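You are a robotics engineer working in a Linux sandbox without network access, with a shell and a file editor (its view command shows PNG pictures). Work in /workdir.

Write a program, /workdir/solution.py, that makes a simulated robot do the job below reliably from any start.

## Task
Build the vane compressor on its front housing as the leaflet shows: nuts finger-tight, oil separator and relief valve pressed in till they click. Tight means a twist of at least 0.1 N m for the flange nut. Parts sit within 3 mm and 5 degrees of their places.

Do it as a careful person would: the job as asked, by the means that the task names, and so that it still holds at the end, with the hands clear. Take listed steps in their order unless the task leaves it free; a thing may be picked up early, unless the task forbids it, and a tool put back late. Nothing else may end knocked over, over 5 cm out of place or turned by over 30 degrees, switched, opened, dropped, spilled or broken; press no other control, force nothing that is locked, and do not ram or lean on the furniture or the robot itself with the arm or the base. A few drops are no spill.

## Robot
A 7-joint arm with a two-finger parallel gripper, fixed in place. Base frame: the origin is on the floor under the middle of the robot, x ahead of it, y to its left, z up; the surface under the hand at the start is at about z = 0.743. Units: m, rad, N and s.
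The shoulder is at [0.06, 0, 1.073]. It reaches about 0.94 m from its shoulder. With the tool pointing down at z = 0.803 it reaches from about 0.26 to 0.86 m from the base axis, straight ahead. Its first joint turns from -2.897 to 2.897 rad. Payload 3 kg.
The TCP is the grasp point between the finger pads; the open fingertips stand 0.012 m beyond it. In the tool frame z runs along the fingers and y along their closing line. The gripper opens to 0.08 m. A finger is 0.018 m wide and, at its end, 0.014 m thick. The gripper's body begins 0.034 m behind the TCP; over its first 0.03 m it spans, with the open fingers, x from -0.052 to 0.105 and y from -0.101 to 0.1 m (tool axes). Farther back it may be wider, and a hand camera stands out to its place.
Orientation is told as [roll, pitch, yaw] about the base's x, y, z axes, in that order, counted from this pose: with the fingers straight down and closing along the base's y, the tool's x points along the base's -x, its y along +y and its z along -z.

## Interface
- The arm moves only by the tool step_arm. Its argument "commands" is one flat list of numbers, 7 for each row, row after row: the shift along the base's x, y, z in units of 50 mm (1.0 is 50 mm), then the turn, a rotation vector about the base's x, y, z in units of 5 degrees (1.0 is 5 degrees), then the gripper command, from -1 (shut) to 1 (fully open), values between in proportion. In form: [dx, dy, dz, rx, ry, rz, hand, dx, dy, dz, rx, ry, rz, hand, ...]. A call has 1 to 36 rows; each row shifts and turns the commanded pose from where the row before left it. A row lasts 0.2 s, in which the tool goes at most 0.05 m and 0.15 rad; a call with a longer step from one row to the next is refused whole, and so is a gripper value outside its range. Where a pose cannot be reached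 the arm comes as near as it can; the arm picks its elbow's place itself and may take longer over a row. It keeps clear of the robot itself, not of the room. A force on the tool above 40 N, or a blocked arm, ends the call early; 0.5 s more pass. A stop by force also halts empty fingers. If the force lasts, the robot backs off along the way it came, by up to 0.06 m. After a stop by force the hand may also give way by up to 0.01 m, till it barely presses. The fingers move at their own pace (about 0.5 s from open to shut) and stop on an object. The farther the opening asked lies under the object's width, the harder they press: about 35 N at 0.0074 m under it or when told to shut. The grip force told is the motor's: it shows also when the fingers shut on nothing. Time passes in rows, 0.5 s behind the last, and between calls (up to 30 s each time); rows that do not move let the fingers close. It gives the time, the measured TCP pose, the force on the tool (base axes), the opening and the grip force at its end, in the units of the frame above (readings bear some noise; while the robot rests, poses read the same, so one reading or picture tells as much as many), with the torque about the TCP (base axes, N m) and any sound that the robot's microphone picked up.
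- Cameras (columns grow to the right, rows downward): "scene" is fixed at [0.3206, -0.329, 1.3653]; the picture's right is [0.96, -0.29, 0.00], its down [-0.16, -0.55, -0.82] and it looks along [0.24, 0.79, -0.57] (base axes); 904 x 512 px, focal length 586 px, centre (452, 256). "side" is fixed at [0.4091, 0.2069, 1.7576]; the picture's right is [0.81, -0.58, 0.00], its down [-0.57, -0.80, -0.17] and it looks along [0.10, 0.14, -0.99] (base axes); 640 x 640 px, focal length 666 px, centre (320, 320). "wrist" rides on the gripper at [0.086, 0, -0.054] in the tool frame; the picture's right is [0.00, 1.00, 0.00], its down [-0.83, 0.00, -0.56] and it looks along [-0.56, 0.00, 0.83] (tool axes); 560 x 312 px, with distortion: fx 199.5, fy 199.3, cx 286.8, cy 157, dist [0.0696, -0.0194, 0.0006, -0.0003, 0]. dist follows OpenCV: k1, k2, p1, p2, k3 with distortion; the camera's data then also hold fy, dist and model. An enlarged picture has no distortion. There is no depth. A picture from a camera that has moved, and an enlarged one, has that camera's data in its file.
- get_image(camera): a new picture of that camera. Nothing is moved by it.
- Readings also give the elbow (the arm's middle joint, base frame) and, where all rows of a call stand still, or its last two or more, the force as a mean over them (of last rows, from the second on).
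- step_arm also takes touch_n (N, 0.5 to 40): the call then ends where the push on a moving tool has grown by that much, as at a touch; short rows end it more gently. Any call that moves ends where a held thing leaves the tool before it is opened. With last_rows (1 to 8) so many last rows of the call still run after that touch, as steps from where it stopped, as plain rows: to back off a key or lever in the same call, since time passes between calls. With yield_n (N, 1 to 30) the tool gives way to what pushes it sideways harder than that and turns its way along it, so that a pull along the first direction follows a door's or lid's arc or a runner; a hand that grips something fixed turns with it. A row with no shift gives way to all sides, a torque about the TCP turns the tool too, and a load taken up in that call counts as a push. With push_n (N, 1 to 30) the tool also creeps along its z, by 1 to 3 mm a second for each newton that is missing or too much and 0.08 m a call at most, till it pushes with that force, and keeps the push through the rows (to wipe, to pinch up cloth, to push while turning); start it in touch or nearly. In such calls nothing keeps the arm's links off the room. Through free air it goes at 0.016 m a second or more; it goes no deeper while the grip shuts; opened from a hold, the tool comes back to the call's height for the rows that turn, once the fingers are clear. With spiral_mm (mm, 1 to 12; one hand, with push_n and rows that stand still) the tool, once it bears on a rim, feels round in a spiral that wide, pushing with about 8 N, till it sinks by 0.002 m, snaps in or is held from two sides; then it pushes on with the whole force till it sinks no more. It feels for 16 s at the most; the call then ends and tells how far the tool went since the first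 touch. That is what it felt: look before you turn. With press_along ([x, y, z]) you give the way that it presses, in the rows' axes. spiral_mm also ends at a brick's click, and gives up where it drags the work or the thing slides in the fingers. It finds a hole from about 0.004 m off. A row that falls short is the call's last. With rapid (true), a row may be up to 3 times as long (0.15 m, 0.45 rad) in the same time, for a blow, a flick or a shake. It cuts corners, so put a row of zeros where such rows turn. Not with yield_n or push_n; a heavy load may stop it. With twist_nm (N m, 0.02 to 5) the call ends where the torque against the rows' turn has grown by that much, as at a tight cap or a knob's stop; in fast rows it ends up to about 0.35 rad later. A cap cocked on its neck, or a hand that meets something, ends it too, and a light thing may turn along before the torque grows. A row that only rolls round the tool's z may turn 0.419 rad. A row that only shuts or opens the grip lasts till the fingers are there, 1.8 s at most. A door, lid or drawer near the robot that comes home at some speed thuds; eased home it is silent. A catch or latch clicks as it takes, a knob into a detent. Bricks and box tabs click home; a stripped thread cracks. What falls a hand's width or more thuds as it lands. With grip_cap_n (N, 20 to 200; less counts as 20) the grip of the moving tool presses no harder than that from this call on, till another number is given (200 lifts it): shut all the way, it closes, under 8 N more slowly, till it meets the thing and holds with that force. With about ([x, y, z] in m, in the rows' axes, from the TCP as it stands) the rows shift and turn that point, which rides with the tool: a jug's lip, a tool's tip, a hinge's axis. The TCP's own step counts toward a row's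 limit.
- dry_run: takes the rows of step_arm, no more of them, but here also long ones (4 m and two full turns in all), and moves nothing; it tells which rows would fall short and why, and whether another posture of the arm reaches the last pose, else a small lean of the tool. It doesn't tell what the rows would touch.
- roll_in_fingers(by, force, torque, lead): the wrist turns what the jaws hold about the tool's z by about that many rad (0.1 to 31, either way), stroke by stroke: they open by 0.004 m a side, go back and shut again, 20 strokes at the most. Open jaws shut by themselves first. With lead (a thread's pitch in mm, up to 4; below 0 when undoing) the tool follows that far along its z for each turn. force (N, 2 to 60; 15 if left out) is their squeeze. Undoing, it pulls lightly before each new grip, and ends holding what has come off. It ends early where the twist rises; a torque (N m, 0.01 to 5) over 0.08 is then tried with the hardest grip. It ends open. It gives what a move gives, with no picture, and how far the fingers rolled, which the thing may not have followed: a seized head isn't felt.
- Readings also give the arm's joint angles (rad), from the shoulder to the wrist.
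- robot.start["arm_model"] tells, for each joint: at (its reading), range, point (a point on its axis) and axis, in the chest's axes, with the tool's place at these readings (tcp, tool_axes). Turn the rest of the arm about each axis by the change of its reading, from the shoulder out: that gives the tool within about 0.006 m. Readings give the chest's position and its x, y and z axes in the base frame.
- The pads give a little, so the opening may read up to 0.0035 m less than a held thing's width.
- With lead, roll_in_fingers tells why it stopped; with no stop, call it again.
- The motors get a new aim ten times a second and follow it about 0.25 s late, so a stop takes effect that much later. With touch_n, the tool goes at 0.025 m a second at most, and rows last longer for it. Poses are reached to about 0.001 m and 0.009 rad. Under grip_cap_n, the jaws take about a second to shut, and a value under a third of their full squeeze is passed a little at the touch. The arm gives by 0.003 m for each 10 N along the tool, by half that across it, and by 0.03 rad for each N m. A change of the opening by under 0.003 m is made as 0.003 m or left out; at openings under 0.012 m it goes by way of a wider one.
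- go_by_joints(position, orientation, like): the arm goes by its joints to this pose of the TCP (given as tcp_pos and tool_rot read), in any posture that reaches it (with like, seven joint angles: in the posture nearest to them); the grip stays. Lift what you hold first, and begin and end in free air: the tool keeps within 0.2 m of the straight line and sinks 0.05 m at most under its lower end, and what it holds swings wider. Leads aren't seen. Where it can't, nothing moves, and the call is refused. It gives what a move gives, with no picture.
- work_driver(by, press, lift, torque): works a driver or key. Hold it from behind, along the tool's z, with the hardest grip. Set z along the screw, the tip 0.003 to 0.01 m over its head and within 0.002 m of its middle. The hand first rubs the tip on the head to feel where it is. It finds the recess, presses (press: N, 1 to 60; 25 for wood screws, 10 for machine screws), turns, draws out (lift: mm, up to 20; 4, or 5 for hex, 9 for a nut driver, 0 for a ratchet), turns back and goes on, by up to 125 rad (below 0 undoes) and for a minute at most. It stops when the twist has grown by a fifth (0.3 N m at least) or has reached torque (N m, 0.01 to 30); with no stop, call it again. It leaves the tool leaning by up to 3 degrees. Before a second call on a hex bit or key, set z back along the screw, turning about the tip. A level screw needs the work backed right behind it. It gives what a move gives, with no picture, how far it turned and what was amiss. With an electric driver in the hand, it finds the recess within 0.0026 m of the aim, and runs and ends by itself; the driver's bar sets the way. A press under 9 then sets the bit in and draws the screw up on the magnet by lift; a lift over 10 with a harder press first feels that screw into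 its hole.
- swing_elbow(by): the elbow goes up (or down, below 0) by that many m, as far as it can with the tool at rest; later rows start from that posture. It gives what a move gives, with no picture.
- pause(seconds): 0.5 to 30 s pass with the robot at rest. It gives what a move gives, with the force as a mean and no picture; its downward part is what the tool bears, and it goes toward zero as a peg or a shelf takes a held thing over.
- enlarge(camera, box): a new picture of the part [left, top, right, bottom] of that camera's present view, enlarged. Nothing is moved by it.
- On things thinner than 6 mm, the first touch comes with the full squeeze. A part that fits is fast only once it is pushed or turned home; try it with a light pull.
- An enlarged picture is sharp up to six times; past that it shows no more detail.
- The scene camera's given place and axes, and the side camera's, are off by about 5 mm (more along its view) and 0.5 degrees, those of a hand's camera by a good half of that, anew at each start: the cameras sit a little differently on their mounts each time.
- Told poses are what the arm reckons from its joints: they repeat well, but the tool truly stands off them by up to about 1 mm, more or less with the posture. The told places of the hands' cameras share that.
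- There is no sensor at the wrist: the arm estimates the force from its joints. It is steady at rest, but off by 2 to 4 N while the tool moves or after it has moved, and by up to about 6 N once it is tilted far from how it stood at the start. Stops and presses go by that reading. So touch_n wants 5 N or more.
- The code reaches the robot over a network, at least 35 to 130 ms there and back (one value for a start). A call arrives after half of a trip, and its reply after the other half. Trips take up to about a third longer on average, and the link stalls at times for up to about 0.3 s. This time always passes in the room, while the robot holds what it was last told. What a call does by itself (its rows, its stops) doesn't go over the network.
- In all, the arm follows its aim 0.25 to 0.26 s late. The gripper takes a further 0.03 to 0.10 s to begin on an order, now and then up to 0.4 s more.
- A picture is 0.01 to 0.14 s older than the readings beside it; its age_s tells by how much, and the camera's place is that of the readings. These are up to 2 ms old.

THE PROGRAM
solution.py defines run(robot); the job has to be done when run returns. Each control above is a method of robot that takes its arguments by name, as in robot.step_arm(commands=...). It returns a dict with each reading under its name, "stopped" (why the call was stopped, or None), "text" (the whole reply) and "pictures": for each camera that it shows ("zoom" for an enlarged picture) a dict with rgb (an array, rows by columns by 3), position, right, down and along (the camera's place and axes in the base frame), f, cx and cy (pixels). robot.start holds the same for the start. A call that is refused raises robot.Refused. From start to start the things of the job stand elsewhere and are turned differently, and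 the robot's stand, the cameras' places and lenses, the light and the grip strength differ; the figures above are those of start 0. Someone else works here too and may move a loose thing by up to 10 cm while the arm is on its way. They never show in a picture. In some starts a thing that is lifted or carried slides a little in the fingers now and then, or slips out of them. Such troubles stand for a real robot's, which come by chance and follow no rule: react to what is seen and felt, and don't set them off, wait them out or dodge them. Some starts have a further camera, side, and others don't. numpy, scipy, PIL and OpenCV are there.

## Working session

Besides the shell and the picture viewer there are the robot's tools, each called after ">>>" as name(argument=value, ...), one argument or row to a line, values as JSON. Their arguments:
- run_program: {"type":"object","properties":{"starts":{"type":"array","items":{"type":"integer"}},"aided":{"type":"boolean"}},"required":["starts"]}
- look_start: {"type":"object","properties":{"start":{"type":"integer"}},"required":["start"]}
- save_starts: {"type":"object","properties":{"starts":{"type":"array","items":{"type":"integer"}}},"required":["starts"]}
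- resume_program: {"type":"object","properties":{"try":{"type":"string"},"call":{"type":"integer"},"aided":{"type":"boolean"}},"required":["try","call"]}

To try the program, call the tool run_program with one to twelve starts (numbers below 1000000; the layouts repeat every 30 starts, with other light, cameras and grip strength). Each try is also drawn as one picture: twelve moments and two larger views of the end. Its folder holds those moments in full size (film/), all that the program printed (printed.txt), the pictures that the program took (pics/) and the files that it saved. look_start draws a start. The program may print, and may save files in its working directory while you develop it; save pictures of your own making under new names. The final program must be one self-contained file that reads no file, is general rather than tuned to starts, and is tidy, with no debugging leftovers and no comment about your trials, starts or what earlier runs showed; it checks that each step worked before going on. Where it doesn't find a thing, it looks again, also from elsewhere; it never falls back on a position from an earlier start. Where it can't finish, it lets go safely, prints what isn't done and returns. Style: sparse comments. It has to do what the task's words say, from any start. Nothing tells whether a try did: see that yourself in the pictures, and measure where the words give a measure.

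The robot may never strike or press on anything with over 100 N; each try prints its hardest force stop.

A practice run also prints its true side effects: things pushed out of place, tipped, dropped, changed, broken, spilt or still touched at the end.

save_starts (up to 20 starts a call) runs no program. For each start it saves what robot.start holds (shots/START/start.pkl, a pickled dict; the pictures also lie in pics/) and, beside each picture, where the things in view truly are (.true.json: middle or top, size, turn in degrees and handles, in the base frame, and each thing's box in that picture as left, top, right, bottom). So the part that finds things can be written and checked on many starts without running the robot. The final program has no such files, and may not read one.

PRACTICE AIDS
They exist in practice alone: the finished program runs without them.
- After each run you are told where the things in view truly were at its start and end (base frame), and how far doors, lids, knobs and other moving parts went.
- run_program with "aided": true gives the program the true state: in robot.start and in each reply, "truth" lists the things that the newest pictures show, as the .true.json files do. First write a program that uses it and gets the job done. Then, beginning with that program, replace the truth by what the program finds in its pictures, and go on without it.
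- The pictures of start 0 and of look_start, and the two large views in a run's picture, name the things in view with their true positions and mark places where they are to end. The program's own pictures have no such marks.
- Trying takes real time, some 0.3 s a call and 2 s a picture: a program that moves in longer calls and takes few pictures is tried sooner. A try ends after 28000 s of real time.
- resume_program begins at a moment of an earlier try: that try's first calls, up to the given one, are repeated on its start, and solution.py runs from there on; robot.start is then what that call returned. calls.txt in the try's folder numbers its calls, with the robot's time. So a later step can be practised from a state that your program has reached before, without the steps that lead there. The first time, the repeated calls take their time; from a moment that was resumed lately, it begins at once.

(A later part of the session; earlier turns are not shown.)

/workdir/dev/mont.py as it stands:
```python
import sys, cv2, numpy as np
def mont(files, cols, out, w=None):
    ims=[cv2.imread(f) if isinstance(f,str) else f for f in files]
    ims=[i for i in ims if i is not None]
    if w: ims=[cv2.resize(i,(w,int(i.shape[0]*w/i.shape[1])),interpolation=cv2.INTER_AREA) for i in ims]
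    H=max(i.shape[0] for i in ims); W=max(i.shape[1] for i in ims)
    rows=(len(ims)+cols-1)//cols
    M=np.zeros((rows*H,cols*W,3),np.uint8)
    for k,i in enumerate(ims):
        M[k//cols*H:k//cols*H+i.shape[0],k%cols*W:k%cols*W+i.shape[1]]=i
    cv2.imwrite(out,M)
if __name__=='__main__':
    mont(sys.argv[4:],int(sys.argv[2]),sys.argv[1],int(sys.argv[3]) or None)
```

View /tmp/m3.png

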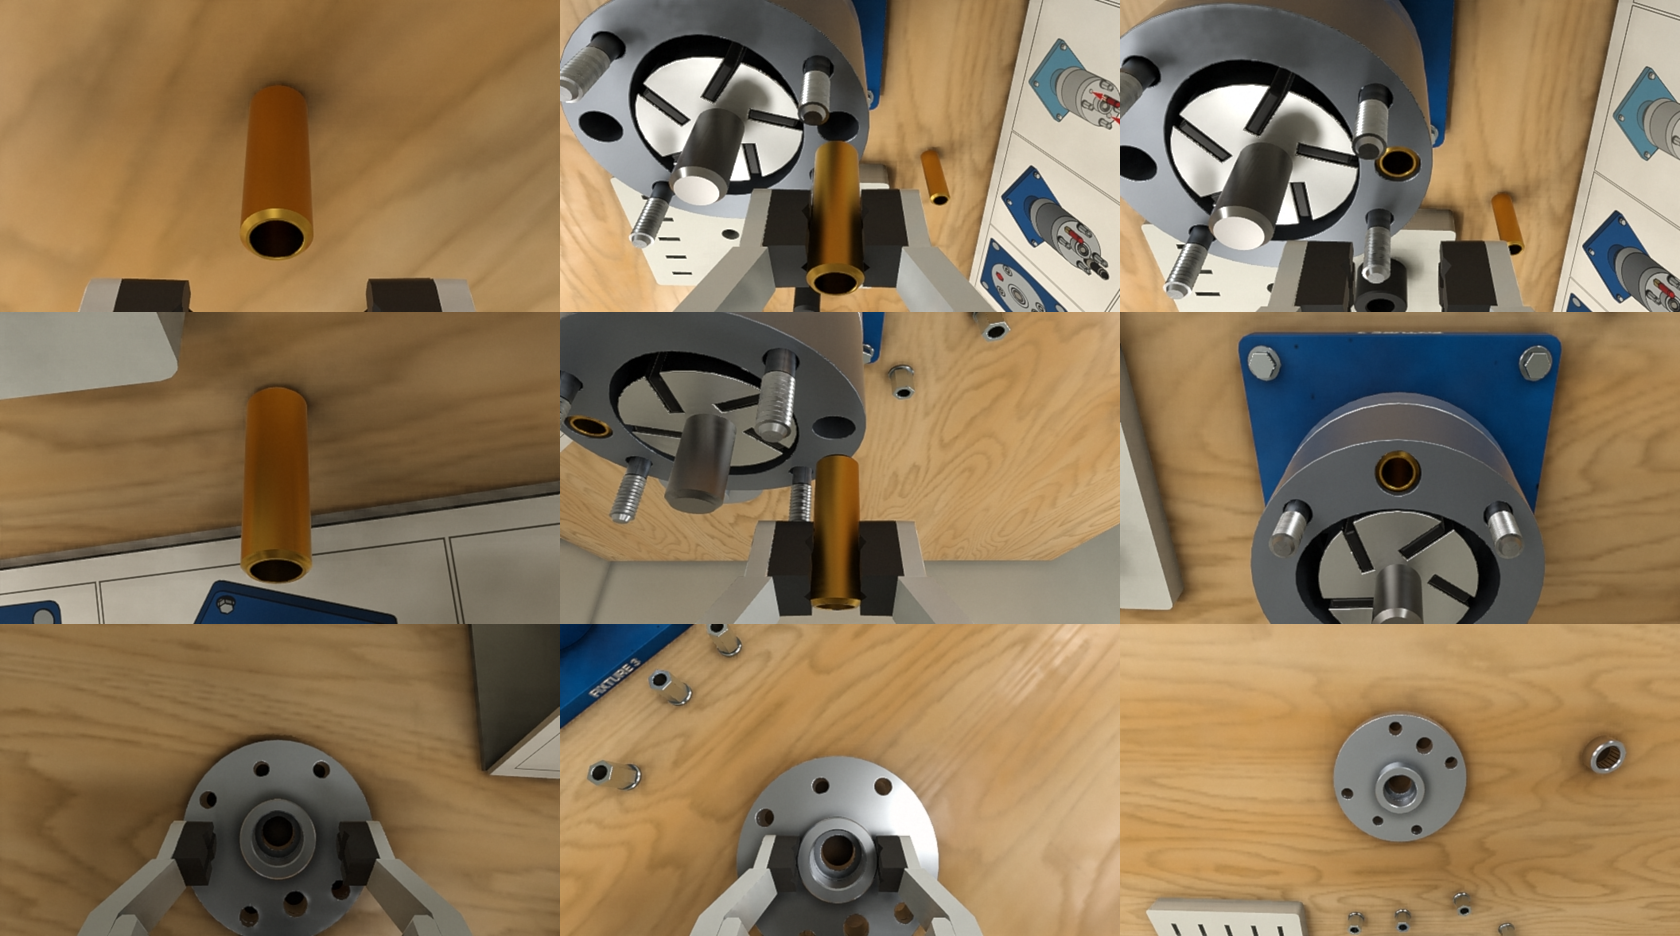

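>>> run_program(
  starts=[1944,1975,2007,2040],
)

```text
start 1944: the program ran to its end; ended at 1173 s after 666 calls; force stops 1, the hardest at 40 N; side effects: none; picture: runs/071_start1944/film.png
truly, at the start (base frame, m): needle bearing middle [0.753, 0.157, 0.748], turned 174.0 degrees; needle bearing middle [0.686, 0.238, 0.748], turned 0.0 degrees; oval cylinder middle [0.514, 0.148, 0.761], turned -157.0 degrees; slotted rotor middle [0.706, -0.185, 0.793], turned 9.0 degrees; vane middle [0.496, -0.246, 0.765], turned -16.0 degrees; vane middle [0.489, -0.271, 0.765], turned -16.0 degrees; vane middle [0.481, -0.296, 0.765], turned -16.0 degrees; vane middle [0.474, -0.321, 0.765], turned -16.0 degrees; vane middle [0.467, -0.346, 0.765], turned -16.0 degrees; valve sleeve middle [0.414, -0.269, 0.76], turned 165.0 degrees; valve sleeve middle [0.352, -0.197, 0.76], turned 6.0 degrees; end plate middle [0.713, 0.053, 0.754], turned -112.0 degrees; flange nut middle [0.503, 0.047, 0.75], turned -81.0 degrees; flange nut middle [0.551, 0.03, 0.75], turned -122.0 degrees; flange nut middle [0.479, -0.079, 0.75], turned -80.0 degrees; flange nut middle [0.583, -0.212, 0.75], turned -15.0 degrees
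truly, at the end (base frame, m): needle bearing middle [0.624, -0.095, 0.795], turned 175.0 degrees; needle bearing middle [0.624, -0.095, 0.861], turned 1.0 degrees; oval cylinder middle [0.624, -0.096, 0.823], turned -103.0 degrees; slotted rotor middle [0.624, -0.095, 0.817], turned 42.0 degrees; vane middle [0.628, -0.114, 0.822], turned -100.0 degrees; vane middle [0.609, -0.105, 0.822], turned -173.0 degrees; vane middle [0.61, -0.084, 0.822], turned 115.0 degrees; vane middle [0.63, -0.079, 0.822], turned 43.0 degrees; vane middle [0.642, -0.097, 0.822], turned -30.0 degrees; valve sleeve middle [0.585, -0.087, 0.822], turned 155.0 degrees; valve sleeve middle [0.662, -0.104, 0.822], turned -24.0 degrees; end plate middle [0.624, -0.095, 0.856], turned -103.0 degrees; flange nut middle [0.661, -0.079, 0.866], turned -111.0 degrees; flange nut middle [0.651, -0.125, 0.866], turned -51.0 degrees; flange nut middle [0.604, -0.059, 0.866], turned -66.0 degrees; flange nut middle [0.591, -0.12, 0.866], turned -51.0 degrees
stopped in row 3: the force on the tool passed its limit at 40 N (the readings are from after the stop); the commanded pose is now the measured one
the flange nut is no longer where it was
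The compressor is built.

start 1975: the program ran to its end; ended at 1469 s after 894 calls; force stops 0; side effects: none; picture: runs/071_start1975/film.png
truly, at the start (base frame, m): needle bearing middle [0.256, 0.786, 0.757], turned 58.0 degrees; needle bearing middle [0.335, 0.78, 0.757], turned 2.0 degrees; oval cylinder middle [0.31, 0.621, 0.769], turned -131.0 degrees; slotted rotor middle [0.729, 0.378, 0.801], turned 70.0 degrees; vane middle [0.54, 0.327, 0.774], turned 36.0 degrees; vane middle [0.555, 0.306, 0.774], turned 36.0 degrees; vane middle [0.57, 0.285, 0.774], turned 36.0 degrees; vane middle [0.586, 0.264, 0.774], turned 36.0 degrees; vane middle [0.601, 0.243, 0.774], turned 36.0 degrees; valve sleeve middle [0.818, 0.385, 0.769], turned -105.0 degrees; valve sleeve middle [0.578, 0.435, 0.769], turned -21.0 degrees; end plate middle [0.457, 0.688, 0.762], turned -55.0 degrees; flange nut middle [0.397, 0.573, 0.758], turned -126.0 degrees; flange nut middle [0.381, 0.482, 0.758], turned -43.0 degrees; flange nut middle [0.438, 0.418, 0.758], turned -28.0 degrees; flange nut middle [0.389, 0.409, 0.758], turned -55.0 degrees
truly, at the end (base frame, m): 
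the vane slipped out of the fingers
the arm fell short
the valve sleeve slipped out of the fingers
the valve sleeve slipped out of the fingers
the needle bearing slipped out of the fingers
the relief valve slipped out of the fingers
The compressor is built.

start 2007: the program ran to its end; ended at 1274 s after 754 calls; force stops 0; side effects: none; picture: runs/071_start2007/film.png
truly, at the start (base frame, m): needle bearing middle [0.511, 0.344, 0.749], turned 106.0 degrees; needle bearing middle [0.351, 0.395, 0.749], turned -104.0 degrees; oval cylinder middle [0.481, 0.599, 0.761], turned -48.0 degrees; slotted rotor middle [0.453, 0.069, 0.793], turned 2.0 degrees; vane middle [0.573, 0.105, 0.766], turned 17.0 degrees; vane middle [0.581, 0.081, 0.766], turned 17.0 degrees; vane middle [0.589, 0.056, 0.766], turned 17.0 degrees; vane middle [0.596, 0.031, 0.766], turned 17.0 degrees; vane middle [0.604, 0.006, 0.766], turned 17.0 degrees; valve sleeve middle [0.476, -0.043, 0.761], turned -14.0 degrees; valve sleeve middle [0.669, -0.034, 0.761], turned 149.0 degrees; end plate middle [0.61, 0.444, 0.754], turned 76.0 degrees; flange nut middle [0.419, 0.342, 0.75], turned -107.0 degrees; flange nut middle [0.602, 0.336, 0.75], turned -57.0 degrees; flange nut middle [0.482, 0.284, 0.75], turned -90.0 degrees; flange nut middle [0.513, 0.239, 0.75], turned -118.0 degrees
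truly, at the end (base frame, m): needle bearing middle [0.611, 0.233, 0.796], turned 103.0 degrees; needle bearing middle [0.611, 0.233, 0.862], turned -107.0 degrees; oval cylinder middle [0.61, 0.233, 0.823], turned -80.0 degrees; slotted rotor middle [0.611, 0.233, 0.817], turned -8.0 degrees; vane middle [0.628, 0.238, 0.823], turned 172.0 degrees; vane middle [0.621, 0.218, 0.823], turned -80.0 degrees; vane middle [0.6, 0.218, 0.823], turned -152.0 degrees; vane middle [0.594, 0.239, 0.823], turned 135.0 degrees; vane middle [0.611, 0.251, 0.823], turned 64.0 degrees; valve sleeve middle [0.65, 0.241, 0.823], turned 112.0 degrees; valve sleeve middle [0.571, 0.226, 0.823], turned 151.0 degrees; end plate middle [0.61, 0.233, 0.856], turned -80.0 degrees; flange nut middle [0.647, 0.216, 0.866], turned -93.0 degrees; flange nut middle [0.59, 0.198, 0.866], turned -30.0 degrees; flange nut middle [0.579, 0.26, 0.866], turned -90.0 degrees; flange nut middle [0.639, 0.262, 0.866], turned -93.0 degrees
the oval cylinder slipped out of the fingers
The compressor is built.

start 2040: the program ran to its end; ended at 1186 s after 690 calls; force stops 0; side effects: none; picture: runs/071_start2040/film.png
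truly, at the start (base frame, m): needle bearing middle [0.473, 0.645, 0.744], turned -123.0 degrees; needle bearing middle [0.284, 0.574, 0.744], turned 128.0 degrees; oval cylinder middle [0.39, 0.524, 0.756], turned -12.0 degrees; slotted rotor middle [0.495, 0.078, 0.788], turned 137.0 degrees; vane middle [0.633, 0.214, 0.761], turned 34.0 degrees; vane middle [0.648, 0.192, 0.761], turned 34.0 degrees; vane middle [0.663, 0.171, 0.761], turned 34.0 degrees; vane middle [0.678, 0.149, 0.761], turned 34.0 degrees; vane middle [0.692, 0.128, 0.761], turned 34.0 degrees; valve sleeve middle [0.668, 0.41, 0.756], turned -136.0 degrees; valve sleeve middle [0.513, 0.473, 0.756], turned -20.0 degrees; end plate middle [0.543, 0.583, 0.749], turned 30.0 degrees; flange nut middle [0.464, 0.441, 0.745], turned -71.0 degrees; flange nut middle [0.459, 0.258, 0.745], turned -54.0 degrees; flange nut middle [0.415, 0.365, 0.745], turned -56.0 degrees; flange nut middle [0.563, 0.258, 0.745], turned 143.0 degrees
truly, at the end (base frame, m): needle bearing middle [0.566, 0.386, 0.79], turned -133.0 degrees; needle bearing middle [0.566, 0.386, 0.856], turned 125.0 degrees; oval cylinder middle [0.565, 0.386, 0.818], turned -58.0 degrees; slotted rotor middle [0.566, 0.386, 0.812], turned 159.0 degrees; vane middle [0.562, 0.368, 0.818], turned -129.0 degrees; vane middle [0.547, 0.384, 0.818], turned 159.0 degrees; vane middle [0.558, 0.403, 0.818], turned 87.0 degrees; vane middle [0.581, 0.377, 0.818], turned -57.0 degrees; vane middle [0.579, 0.398, 0.818], turned 16.0 degrees; valve sleeve middle [0.532, 0.365, 0.818], turned 158.0 degrees; valve sleeve middle [0.599, 0.407, 0.818], turned 122.0 degrees; end plate middle [0.566, 0.386, 0.851], turned -57.0 degrees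; flange nut middle [0.607, 0.384, 0.861], turned -15.0 degrees; flange nut middle [0.56, 0.345, 0.861], turned -74.0 degrees; flange nut middle [0.527, 0.398, 0.861], turned -75.0 degrees; flange nut middle [0.581, 0.424, 0.861], turned 104.0 degrees
The compressor is built.
```

View /workdir/runs/071_start1975/film.png

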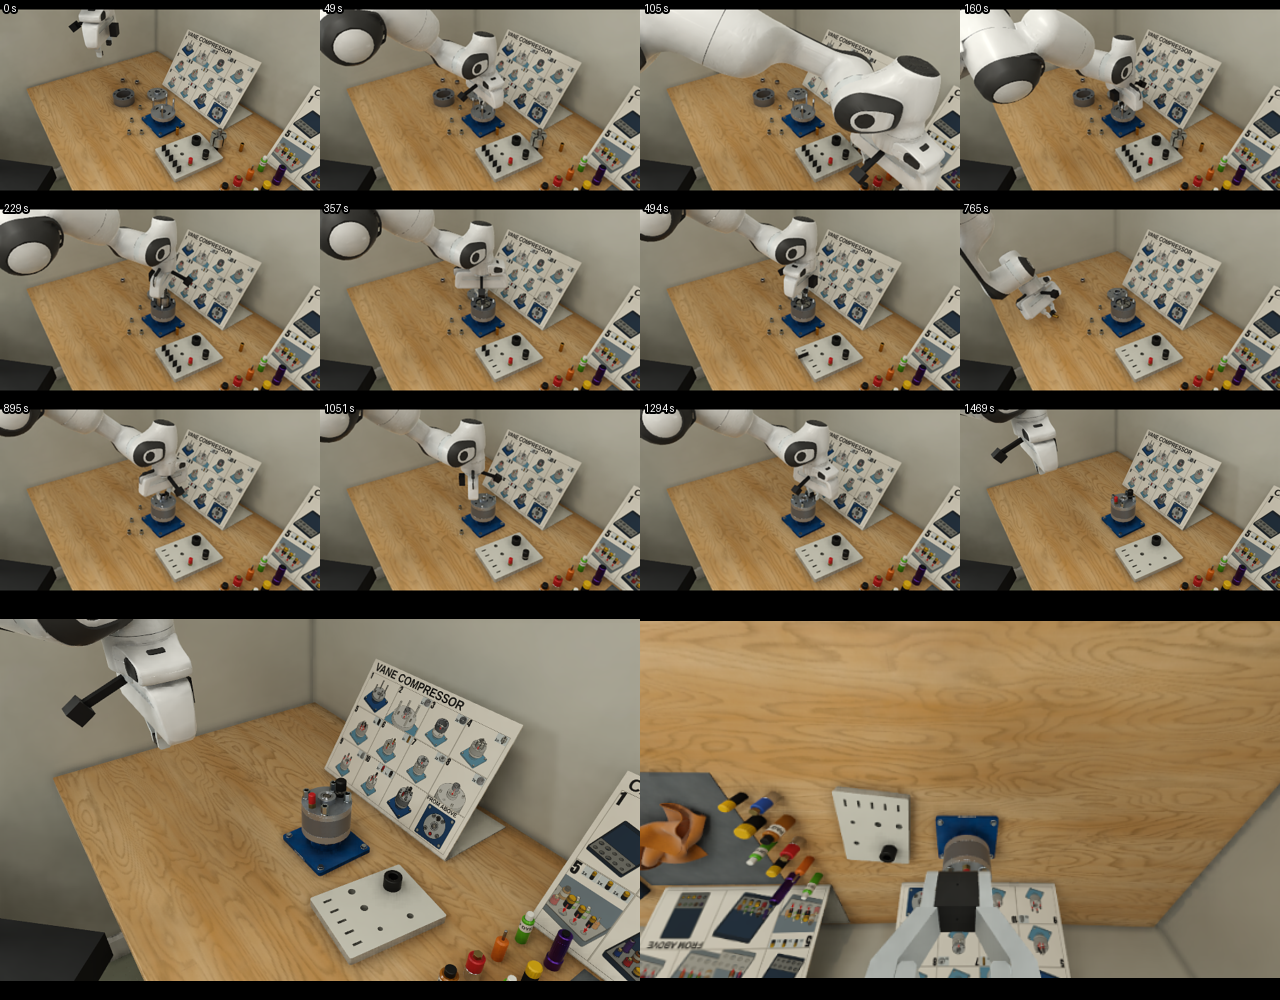

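```bash
cd /workdir/dev; PYTHONPATH=.:$PYTHONPATH python3 mont.py /tmp/m2.png 4 480 $(for r in ../runs/071_*; do ls $r/pics/*.png | sort -t/ -k5 -n | tail -1; done) $(for r in ../runs/071_*; do ls $r/pics/*.png | sort -t/ -k5 -n | tail -5 | head -1; done); ls ../runs/071_start1975 ../runs/071_start1975/film; tail -12 ../runs/071_start1975/calls.txt | cut -c1-300; ls ../runs/071_start1975/pics/*.png | sort -t/ -k5 -n | xargs -n1 basename | tr '\n' ' '
```

```text
../runs/071_start1975:
calls.txt
film
film.png
pics
printed.txt
solution.py

../runs/071_start1975/film:
00_0s.png
01_49s.png
02_105s.png
03_160s.png
04_229s.png
05_357s.png
06_494s.png
07_765s.png
08_895s.png
09_1051s.png
10_1294s.png
11_1469s.png
883 1452.9 s enlarge
884 1454.2 s step_arm
885 1455.2 s step_arm
886 1456.3 s step_arm
887 1457.5 s step_arm
888 1458.7 s step_arm
889 1459.9 s step_arm
890 1461.5 s step_arm
891 1463.1 s step_arm
892 1463.2 s enlarge
893 1464.9 s step_arm
894 1468.7 s step_arm
000_scene.png 000_side.png 000_wrist.png 003_zoom.png 007_zoom.png 010_zoom.png 014_zoom.png 017_zoom.png 021_zoom.png 023_zoom.png 026_zoom.png 029_zoom.png 035_zoom.png 036_zoom.png 039_zoom.png 040_zoom.png 042_zoom.png 043_zoom.png 046_zoom.png 047_zoom.png 049_zoom.png 050_zoom.png 053_zoom.png 054_zoom.png 056_zoom.png 057_zoom.png 060_zoom.png 061_zoom.png 063_zoom.png 064_zoom.png 067_zoom.png 068_zoom.png 070_zoom.png 071_zoom.png 074_zoom.png 075_zoom.png 078_zoom.png 079_zoom.png 083_zoom.png 084_zoom.png 086_zoom.png 087_zoom.png 092_zoom.png 105_zoom.png 119_zoom.png 134_zoom.png 138_zoom.png 147_zoom.png 156_zoom.png 159_zoom.png 169_zoom.png 179_zoom.png 186_zoom.png 189_zoom.png 197_zoom.png 211_zoom.png 220_zoom.png 228_zoom.png 241_zoom.png 250_zoom.png 257_zoom.png 270_zoom.png 279_zoom.png 288_zoom.png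 289_zoom.png 291_zoom.png 292_zoom.png 294_zoom.png 297_zoom.png 298_zoom.png 300_zoom.png 302_zoom.png 304_zoom.png 307_zoom.png 309_zoom.png 317_zoom.png 331_zoom.png 360_zoom.png 368_zoom.png 379_zoom.png 381_zoom.png 383_zoom.png 394_zoom.png 405_zoom.png 416_zoom.png 424_zoom.png 426_zoom.png 438_zoom.png 452_zoom.png 461_zoom.png 471_zoom.png 476_zoom.png 488_zoom.png 491_zoom.png 494_zoom.png 500_zoom.png 508_zoom.png 509_zoom.png 512_zoom.png 517_zoom.png 528_zoom.png 531_zoom.png 540_zoom.png 542_zoom.png 544_zoom.png 549_zoom.png 558_zoom.png 569_zoom.png 571_zoom.png 578_zoom.png 584_zoom.png 589_zoom.png 597_zoom.png 599_zoom.png 601_zoom.png 603_zoom.png 611_zoom.png 623_zoom.png 637_zoom.png 639_zoom.png 646_zoom.png 681_zoom.png 683_zoom.png 691_zoom.png 725_zoom.png 728_zoom.png 737_zoom.png 773_zoom.png 775_zoom.png 782_zoom.png 817_zoom.png 820_zoom.png 829_zoom.png 832_zoom.png 839_zoom.png 842_zoom.png 849_zoom.png 852_zoom.png 859_zoom.png 861_zoom.png 868_zoom.png 869_zoom.png 871_zoom.png 878_zoom.png 887_zoom.png 904_zoom.png 914_zoom.png 916_zoom.png 923_zoom.png 934_zoom.png 940_zoom.png 943_zoom.png 952_zoom.png 
```

View /tmp/m2.png

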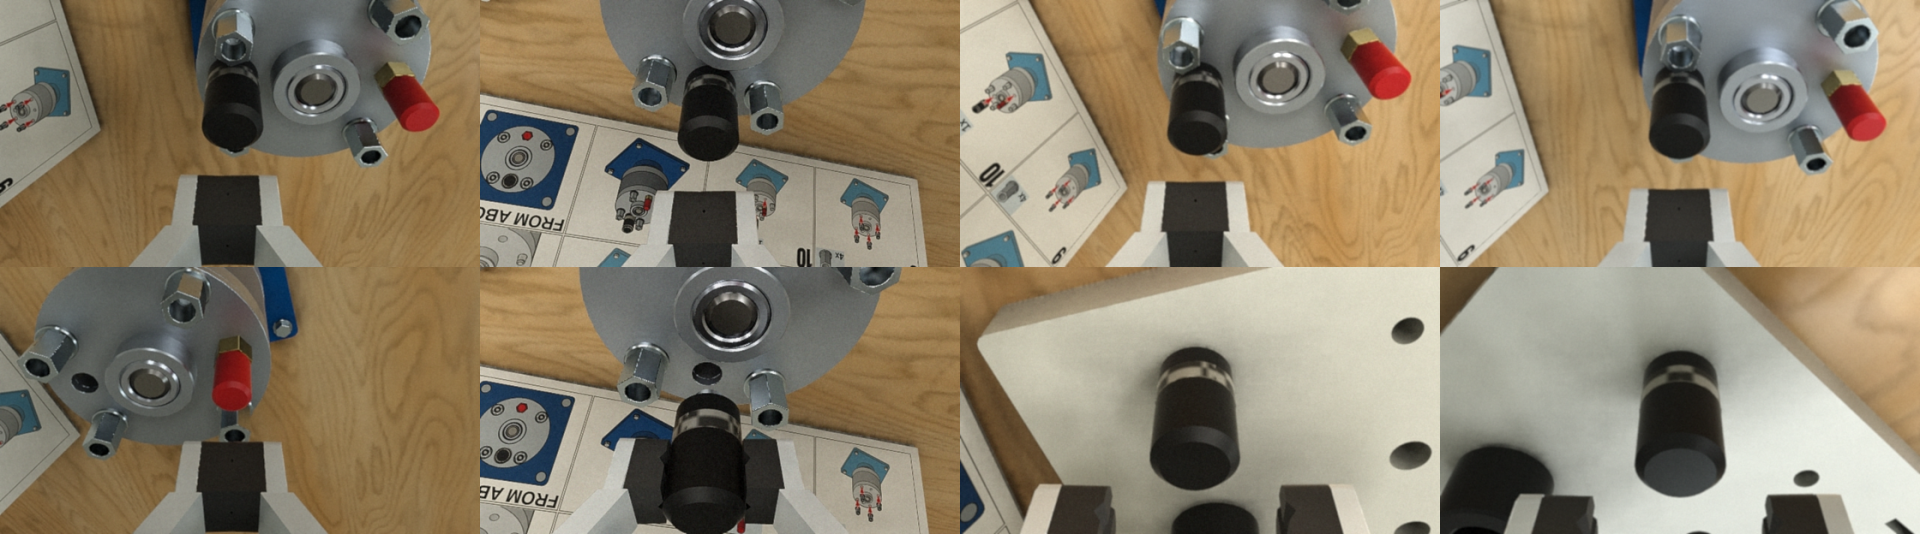

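```bash
cd /workdir/dev; PYTHONPATH=.:$PYTHONPATH python3 mont.py /tmp/m3.png 4 480 $(for n in 119 156 179 368 424 426 549 558 569 623 637 817 887 904 914 916; do ls ../runs/071_start1975/pics/${n}_zoom.png; done)
```

```text
(no output)
```

View /tmp/m3.png

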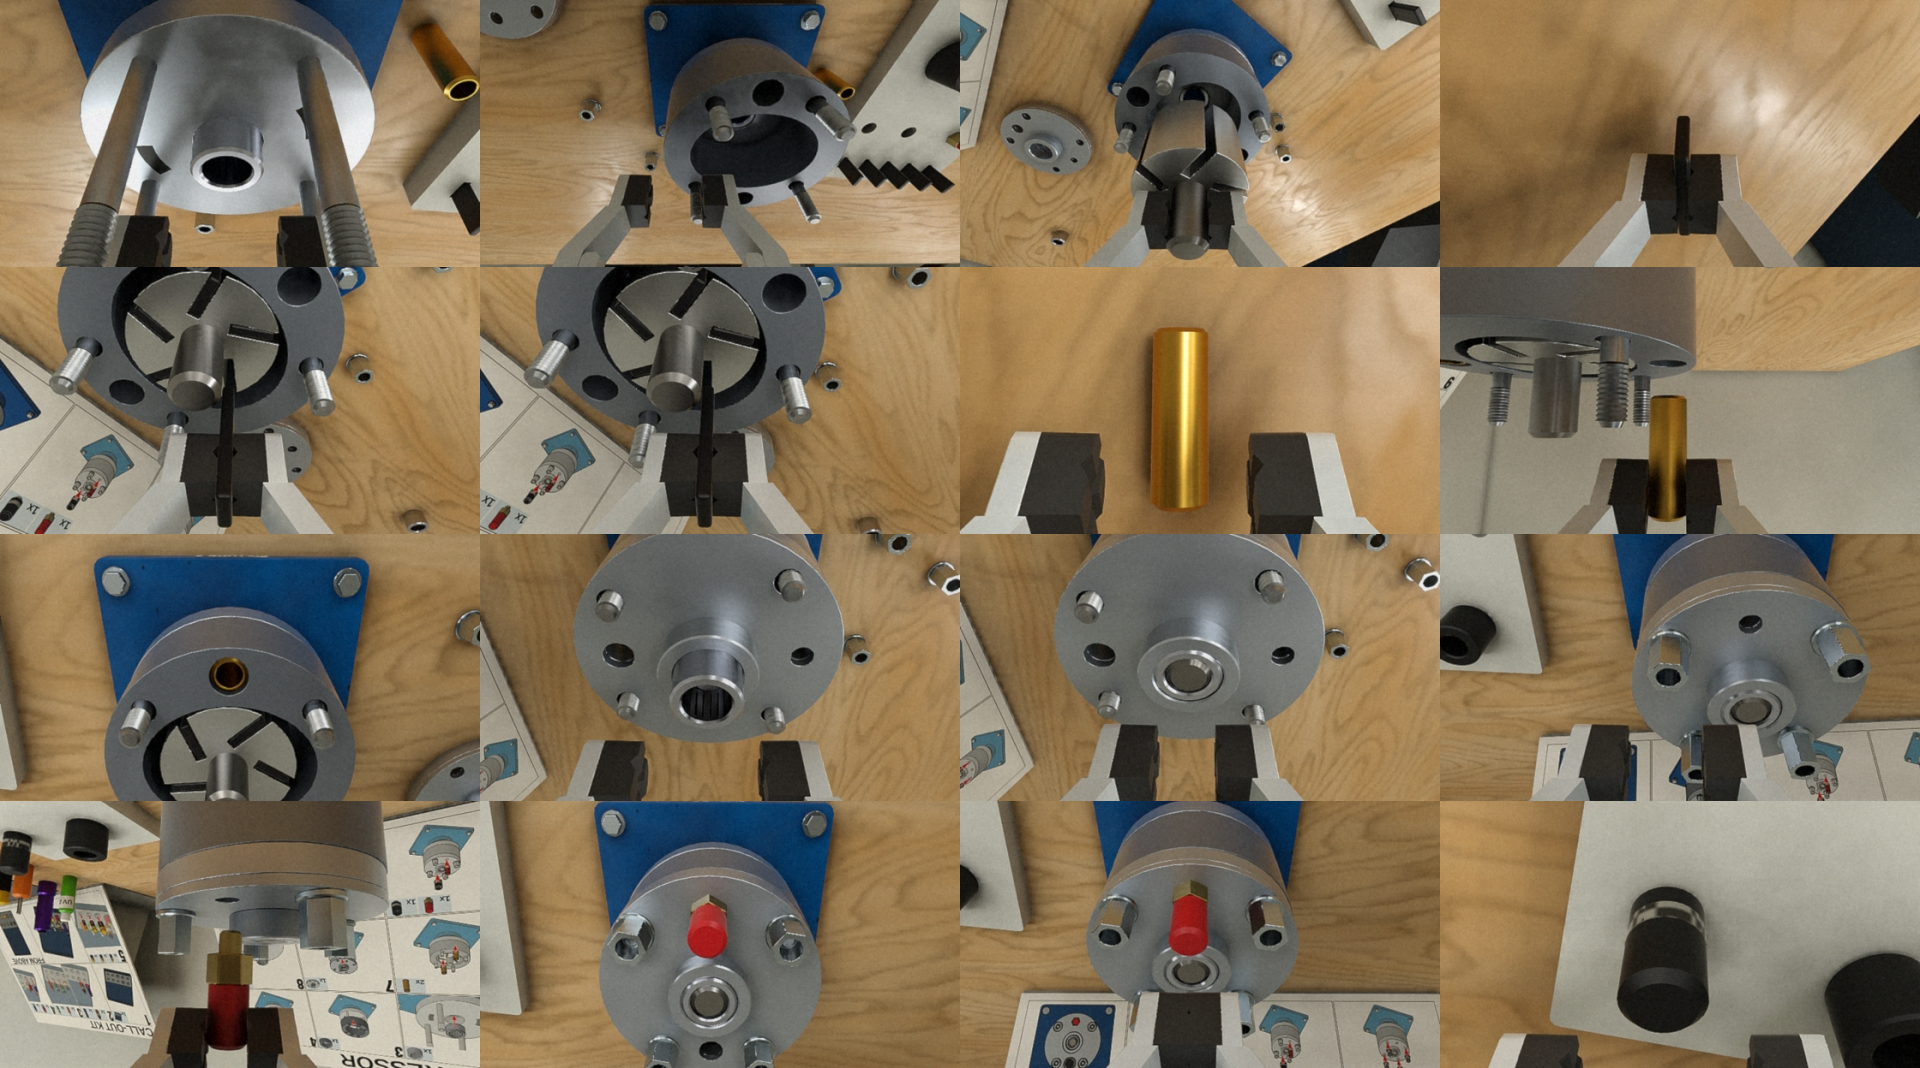

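>>> run_program(
  starts=[2074,2110,2145,2177],
)

```text
start 2074: the program ran to its end; ended at 1199 s after 733 calls; force stops 0; side effects: none; picture: runs/072_start2074/film.png
truly, at the start (base frame, m): needle bearing middle [0.585, 0.5, 0.755], turned -74.0 degrees; needle bearing middle [0.684, 0.276, 0.755], turned -137.0 degrees; oval cylinder middle [0.407, 0.301, 0.767], turned -6.0 degrees; slotted rotor middle [0.374, 0.108, 0.799], turned -117.0 degrees; vane middle [0.58, 0.023, 0.772], turned 13.0 degrees; vane middle [0.585, -0.002, 0.772], turned 13.0 degrees; vane middle [0.591, -0.028, 0.772], turned 13.0 degrees; vane middle [0.597, -0.053, 0.772], turned 13.0 degrees; vane middle [0.603, -0.078, 0.772], turned 13.0 degrees; valve sleeve middle [0.685, -0.109, 0.767], turned 33.0 degrees; valve sleeve middle [0.498, 0.013, 0.767], turned 147.0 degrees; end plate middle [0.656, 0.382, 0.76], turned -84.0 degrees; flange nut middle [0.432, 0.145, 0.756], turned -56.0 degrees; flange nut middle [0.575, 0.301, 0.756], turned -88.0 degrees; flange nut middle [0.473, 0.137, 0.756], turned -78.0 degrees; flange nut middle [0.535, 0.11, 0.756], turned -67.0 degrees
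truly, at the end (base frame, m): needle bearing middle [0.617, 0.167, 0.867], turned -68.0 degrees; needle bearing middle [0.616, 0.167, 0.801], turned -141.0 degrees; oval cylinder middle [0.616, 0.168, 0.829], turned -75.0 degrees; slotted rotor middle [0.617, 0.167, 0.823], turned -71.0 degrees; vane middle [0.633, 0.176, 0.829], turned 3.0 degrees; vane middle [0.629, 0.155, 0.829], turned -70.0 degrees; vane middle [0.608, 0.151, 0.829], turned -141.0 degrees; vane middle [0.599, 0.17, 0.829], turned 145.0 degrees; vane middle [0.613, 0.185, 0.829], turned 73.0 degrees; valve sleeve middle [0.578, 0.157, 0.829], turned 62.0 degrees; valve sleeve middle [0.655, 0.178, 0.829], turned 117.0 degrees; end plate middle [0.617, 0.167, 0.862], turned -75.0 degrees; flange nut middle [0.643, 0.199, 0.872], turned -24.0 degrees; flange nut middle [0.655, 0.153, 0.872], turned -23.0 degrees; flange nut middle [0.583, 0.191, 0.872], turned -84.0 degrees; flange nut middle [0.598, 0.131, 0.872], turned -85.0 degrees
The compressor is built.

start 2110: the program ran to its end; ended at 1159 s after 689 calls; force stops 0; side effects: none; picture: runs/072_start2110/film.png
truly, at the start (base frame, m): needle bearing middle [0.628, 0.024, 0.746], turned -87.0 degrees; needle bearing middle [0.808, 0.131, 0.746], turned -136.0 degrees; oval cylinder middle [0.66, 0.165, 0.759], turned 59.0 degrees; slotted rotor middle [0.344, -0.315, 0.791], turned 93.0 degrees; vane middle [0.555, -0.251, 0.763], turned -9.0 degrees; vane middle [0.551, -0.276, 0.763], turned -9.0 degrees; vane middle [0.547, -0.302, 0.763], turned -9.0 degrees; vane middle [0.542, -0.328, 0.763], turned -9.0 degrees; vane middle [0.538, -0.353, 0.763], turned -9.0 degrees; valve sleeve middle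 [0.548, -0.449, 0.758], turned 43.0 degrees; valve sleeve middle [0.42, -0.322, 0.758], turned 42.0 degrees; end plate middle [0.724, 0.008, 0.752], turned -112.0 degrees; flange nut middle [0.64, 0.065, 0.748], turned 164.0 degrees; flange nut middle [0.513, -0.021, 0.748], turned -115.0 degrees; flange nut middle [0.56, -0.006, 0.748], turned -116.0 degrees; flange nut middle [0.469, -0.137, 0.748], turned -111.0 degrees
truly, at the end (base frame, m): needle bearing middle [0.638, -0.121, 0.793], turned -177.0 degrees; needle bearing middle [0.638, -0.122, 0.859], turned -123.0 degrees; oval cylinder middle [0.637, -0.121, 0.821], turned -105.0 degrees; slotted rotor middle [0.637, -0.122, 0.815], turned 112.0 degrees; vane middle [0.655, -0.123, 0.82], turned -31.0 degrees; vane middle [0.641, -0.139, 0.82], turned -103.0 degrees; vane middle [0.622, -0.131, 0.82], turned -174.0 degrees; vane middle [0.624, -0.11, 0.82], turned 114.0 degrees; vane middle [0.644, -0.105, 0.82], turned 40.0 degrees; valve sleeve middle [0.6, -0.111, 0.82], turned 54.0 degrees; valve sleeve middle [0.676, -0.131, 0.82], turned 20.0 degrees; end plate middle [0.637, -0.121, 0.854], turned -105.0 degrees; flange nut middle [0.676, -0.107, 0.864], turned 177.0 degrees; flange nut middle [0.664, -0.152, 0.864], turned -122.0 degrees; flange nut middle [0.604, -0.145, 0.864], turned -61.0 degrees; flange nut middle [0.62, -0.084, 0.864], turned -121.0 degrees
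the needle bearing is no longer where it was
The compressor is built.

start 2145: the program ran to its end; ended at 1592 s after 860 calls; force stops 0; side effects: none; picture: runs/072_start2145/film.png
truly, at the start (base frame, m): needle bearing middle [0.7, 0.133, 0.75], turned 175.0 degrees; needle bearing middle [0.781, 0.26, 0.75], turned -171.0 degrees; oval cylinder middle [0.654, 0.256, 0.762], turned 36.0 degrees; slotted rotor middle [0.798, -0.001, 0.794], turned -20.0 degrees; vane middle [0.555, -0.134, 0.767], turned -10.0 degrees; vane middle [0.551, -0.16, 0.767], turned -10.0 degrees; vane middle [0.546, -0.186, 0.767], turned -10.0 degrees; vane middle [0.541, -0.211, 0.767], turned -10.0 degrees; vane middle [0.537, -0.237, 0.767], turned -10.0 degrees; valve sleeve middle [0.769, -0.269, 0.762], turned 97.0 degrees; valve sleeve middle [0.488, -0.109, 0.762], turned -51.0 degrees; end plate middle [0.786, 0.116, 0.755], turned -101.0 degrees; flange nut middle [0.522, 0.052, 0.751], turned -132.0 degrees; flange nut middle [0.581, 0.005, 0.751], turned -85.0 degrees; flange nut middle [0.54, -0.031, 0.751], turned -111.0 degrees; flange nut middle [0.528, -0.081, 0.751], turned -112.0 degrees
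truly, at the end (base frame, m): needle bearing middle [0.686, -0.025, 0.796], turned -30.0 degrees; needle bearing middle [0.686, -0.025, 0.862], turned -173.0 degrees; oval cylinder middle [0.686, -0.025, 0.824], turned -100.0 degrees; slotted rotor middle [0.686, -0.025, 0.818], turned -17.0 degrees; vane middle [0.704, -0.022, 0.824], turned -17.0 degrees; vane middle [0.695, -0.041, 0.824], turned -89.0 degrees; vane middle [0.673, -0.038, 0.824], turned -161.0 degrees; vane middle [0.67, -0.016, 0.824], turned 127.0 degrees; vane middle [0.689, -0.007, 0.824], turned 55.0 degrees; valve sleeve middle [0.726, -0.031, 0.824], turned -152.0 degrees; valve sleeve middle [0.647, -0.018, 0.824], turned -47.0 degrees; end plate middle [0.686, -0.025, 0.857], turned -101.0 degrees; flange nut middle [0.723, -0.008, 0.867], turned -173.0 degrees; flange nut middle [0.665, 0.01, 0.867], turned -51.0 degrees; flange nut middle [0.715, -0.054, 0.867], turned -113.0 degrees; flange nut middle [0.654, -0.051, 0.867], turned -52.0 degrees
the flange nut is no longer where it was
the flange nut slipped out of the fingers
the flange nut is not on its seat
the flange nut lay where the fingers cannot take it
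the flange nut lay where the fingers cannot take it
the flange nut lay where the fingers cannot take it
the flange nut lay where the fingers cannot take it
the flange nut lay where the fingers cannot take it
The compressor is built.

start 2177: the program ran to its end; ended at 1195 s after 686 calls; force stops 0; side effects: none; picture: runs/072_start2177/film.png
truly, at the start (base frame, m): needle bearing middle [0.81, 0.259, 0.745], turned -78.0 degrees; needle bearing middle [0.805, 0.353, 0.745], turned -1.0 degrees; oval cylinder middle [0.494, 0.123, 0.757], turned -174.0 degrees; slotted rotor middle [0.764, 0.001, 0.789], turned 45.0 degrees; vane middle [0.554, -0.083, 0.762], turned -4.0 degrees; vane middle [0.553, -0.109, 0.762], turned -4.0 degrees; vane middle [0.551, -0.135, 0.762], turned -4.0 degrees; vane middle [0.549, -0.161, 0.762], turned -4.0 degrees; vane middle [0.547, -0.187, 0.762], turned -4.0 degrees; valve sleeve middle [0.49, -0.007, 0.757], turned -9.0 degrees; valve sleeve middle [0.842, 0.043, 0.757], turned -53.0 degrees; end plate middle [0.561, 0.29, 0.75], turned -100.0 degrees; flange nut middle [0.658, 0.205, 0.746], turned 123.0 degrees; flange nut middle [0.562, 0.038, 0.746], turned -109.0 degrees; flange nut middle [0.673, -0.019, 0.746], turned -64.0 degrees; flange nut middle [0.603, 0.119, 0.746], turned -99.0 degrees
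truly, at the end (base frame, m): needle bearing middle [0.713, 0.083, 0.792], turned 172.0 degrees; needle bearing middle [0.714, 0.084, 0.858], turned -4.0 degrees; oval cylinder middle [0.713, 0.083, 0.819], turned -91.0 degrees; slotted rotor middle [0.713, 0.084, 0.813], turned 53.0 degrees; vane middle [0.731, 0.086, 0.819], turned -18.0 degrees; vane middle [0.721, 0.067, 0.819], turned -89.0 degrees; vane middle [0.7, 0.071, 0.819], turned -162.0 degrees; vane middle [0.697, 0.092, 0.819], turned 125.0 degrees; vane middle [0.717, 0.101, 0.819], turned 54.0 degrees; valve sleeve middle [0.752, 0.083, 0.819], turned 129.0 degrees; valve sleeve middle [0.674, 0.084, 0.819], turned -112.0 degrees; end plate middle [0.713, 0.084, 0.852], turned -91.0 degrees; flange nut middle [0.687, 0.115, 0.862], turned -166.0 degrees; flange nut middle [0.747, 0.106, 0.862], turned -108.0 degrees; flange nut middle [0.746, 0.059, 0.862], turned -106.0 degrees; flange nut middle [0.686, 0.053, 0.862], turned -106.0 degrees
the needle bearing is no longer where it was
The compressor is built.
```

```bash
cd /workdir/dev; export PYTHONPATH=.:$PYTHONPATH; python3 mont.py /tmp/m3.png 4 480 $(for n in 134 438 452 461 471 476 488 491; do ls ../runs/071_start1975/pics/${n}_zoom.png; done); python3 mont.py /tmp/m2.png 4 480 $(for r in ../runs/072_*; do ls $r/pics/*.png | sort -t/ -k5 -n | tail -1; done) $(for r in ../runs/072_*; do ls $r/film/11_*.png; done); cd /workdir; cmp solution.py dev/final_070.py && echo same; for r in runs/07[012]_*; do cmp -s $r/solution.py solution.py && echo -n "ok " || echo -n "DIFF "; done; echo; grep -nE 'open\(|truth|pickle|np\.load|imread|imwrite|\.save\(' solution.py | head; grep -n -i 'click' solution.py | head -20; for r in runs/07[012]_*; do echo "==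 $r"; cat $r/printed.txt; done
```

```text
same
ok ok ok ok ok ok ok ok ok ok ok ok 
786:        self.clicks = 0
838:        self.clicks += any(sound in str(reading.get('heard')) for sound in ('click', 'snap'))
928:        """Pushes down, giving way sideways, till the tool rests under the force or after a click; returns its pose.
932:        bias, top, clicks = self.force * [1, 1, 0], self.pose[2, 3], self.clicks
936:            if still and (load[2] > force - 2 or self.clicks > clicks) or reached[2, 3] < top - reach:
1956:        arm.held, arm.held_gap, arm.clicks, self.width = part, arm.gap, 0, plan.grasp.width
2108:                    if arm.clicks:
2204:                part.slack = part.shape in SNAP_FITS and not self.arm.clicks and height > 0.7
2229:        if felt is None and shape is not NUT and (shape not in SNAP_FITS or self.arm.clicks):
== runs/070_start1802
The compressor is built.
== runs/070_start1839
the needle bearing lay where the fingers cannot take it
The compressor is built.
== runs/070_start1873
the vane slipped out of the fingers
the vane slipped out of the fingers
The compressor is built.
== runs/070_start1909
The compressor is built.
== runs/071_start1944
stopped in row 3: the force on the tool passed its limit at 40 N (the readings are from after the stop); the commanded pose is now the measured one
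the flange nut is no longer where it was
The compressor is built.
== runs/071_start1975
the vane slipped out of the fingers
the arm fell short
the valve sleeve slipped out of the fingers
the valve sleeve slipped out of the fingers
the needle bearing slipped out of the fingers
the relief valve slipped out of the fingers
The compressor is built.
== runs/071_start2007
the oval cylinder slipped out of the fingers
The compressor is built.
== runs/071_start2040
The compressor is built.
== runs/072_start2074
The compressor is built.
== runs/072_start2110
the needle bearing is no longer where it was
The compressor is built.
== runs/072_start2145
the flange nut is no longer where it was
the flange nut slipped out of the fingers
the flange nut is not on its seat
the flange nut lay where the fingers cannot take it
the flange nut lay where the fingers cannot take it
the flange nut lay where the fingers cannot take it
the flange nut lay where the fingers cannot take it
the flange nut lay where the fingers cannot take it
The compressor is built.
== runs/072_start2177
the needle bearing is no longer where it was
The compressor is built.
```

View /tmp/m3.png

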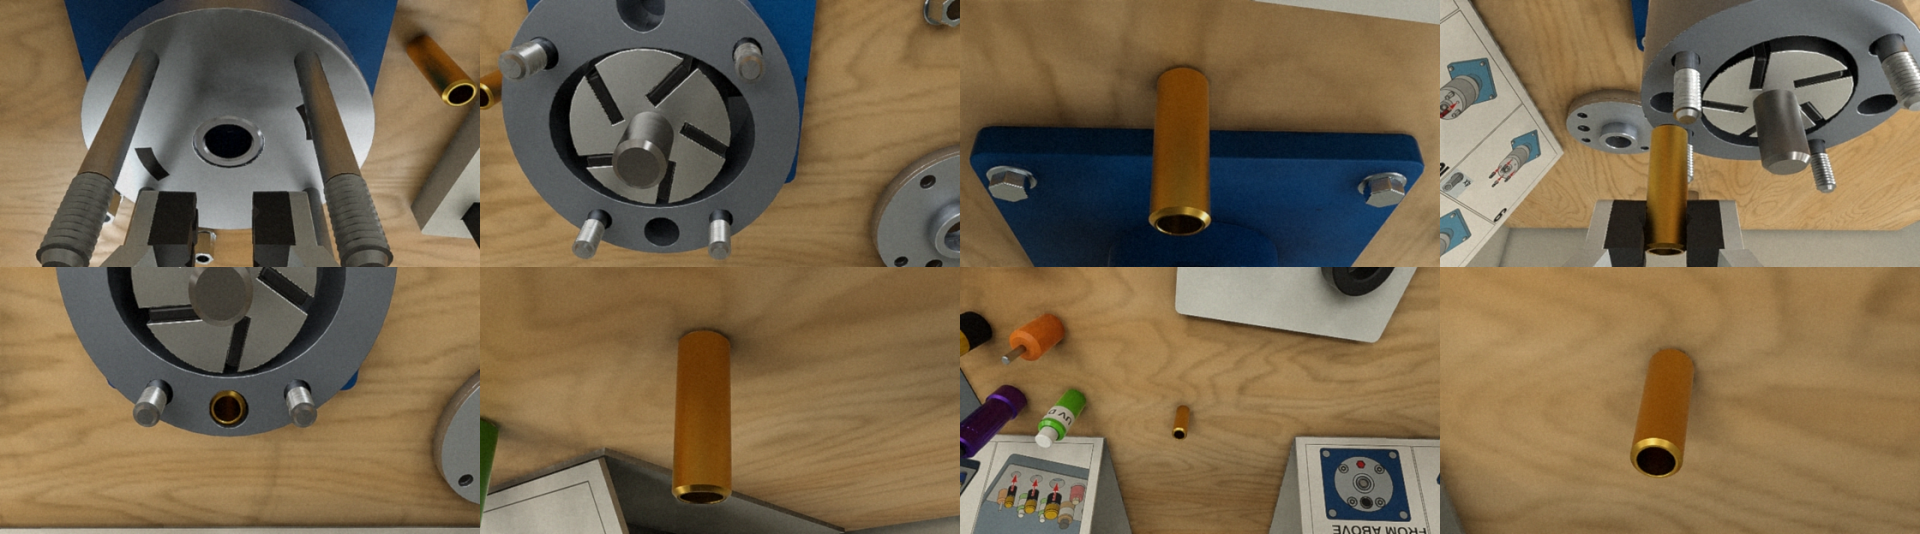

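View /tmp/m2.png

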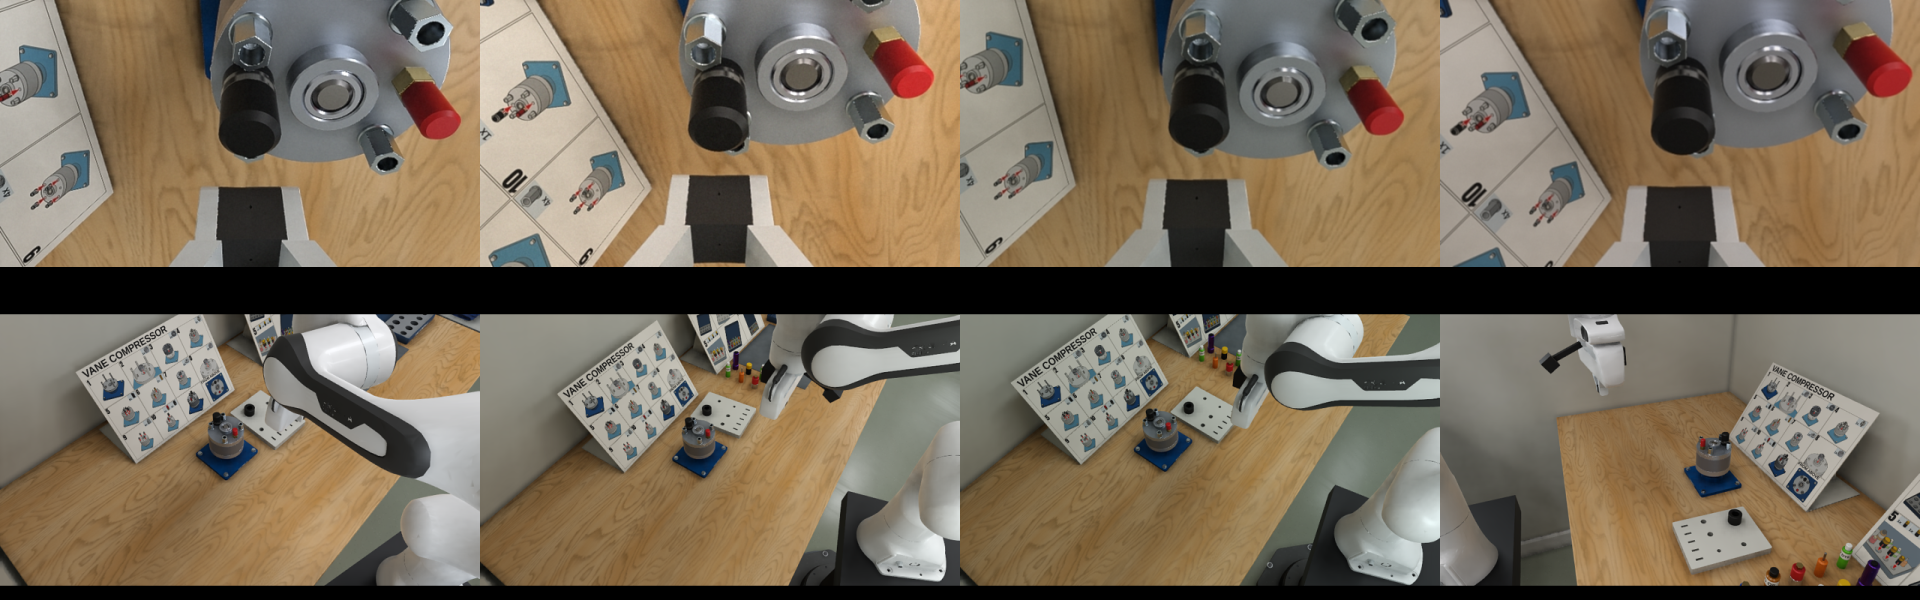

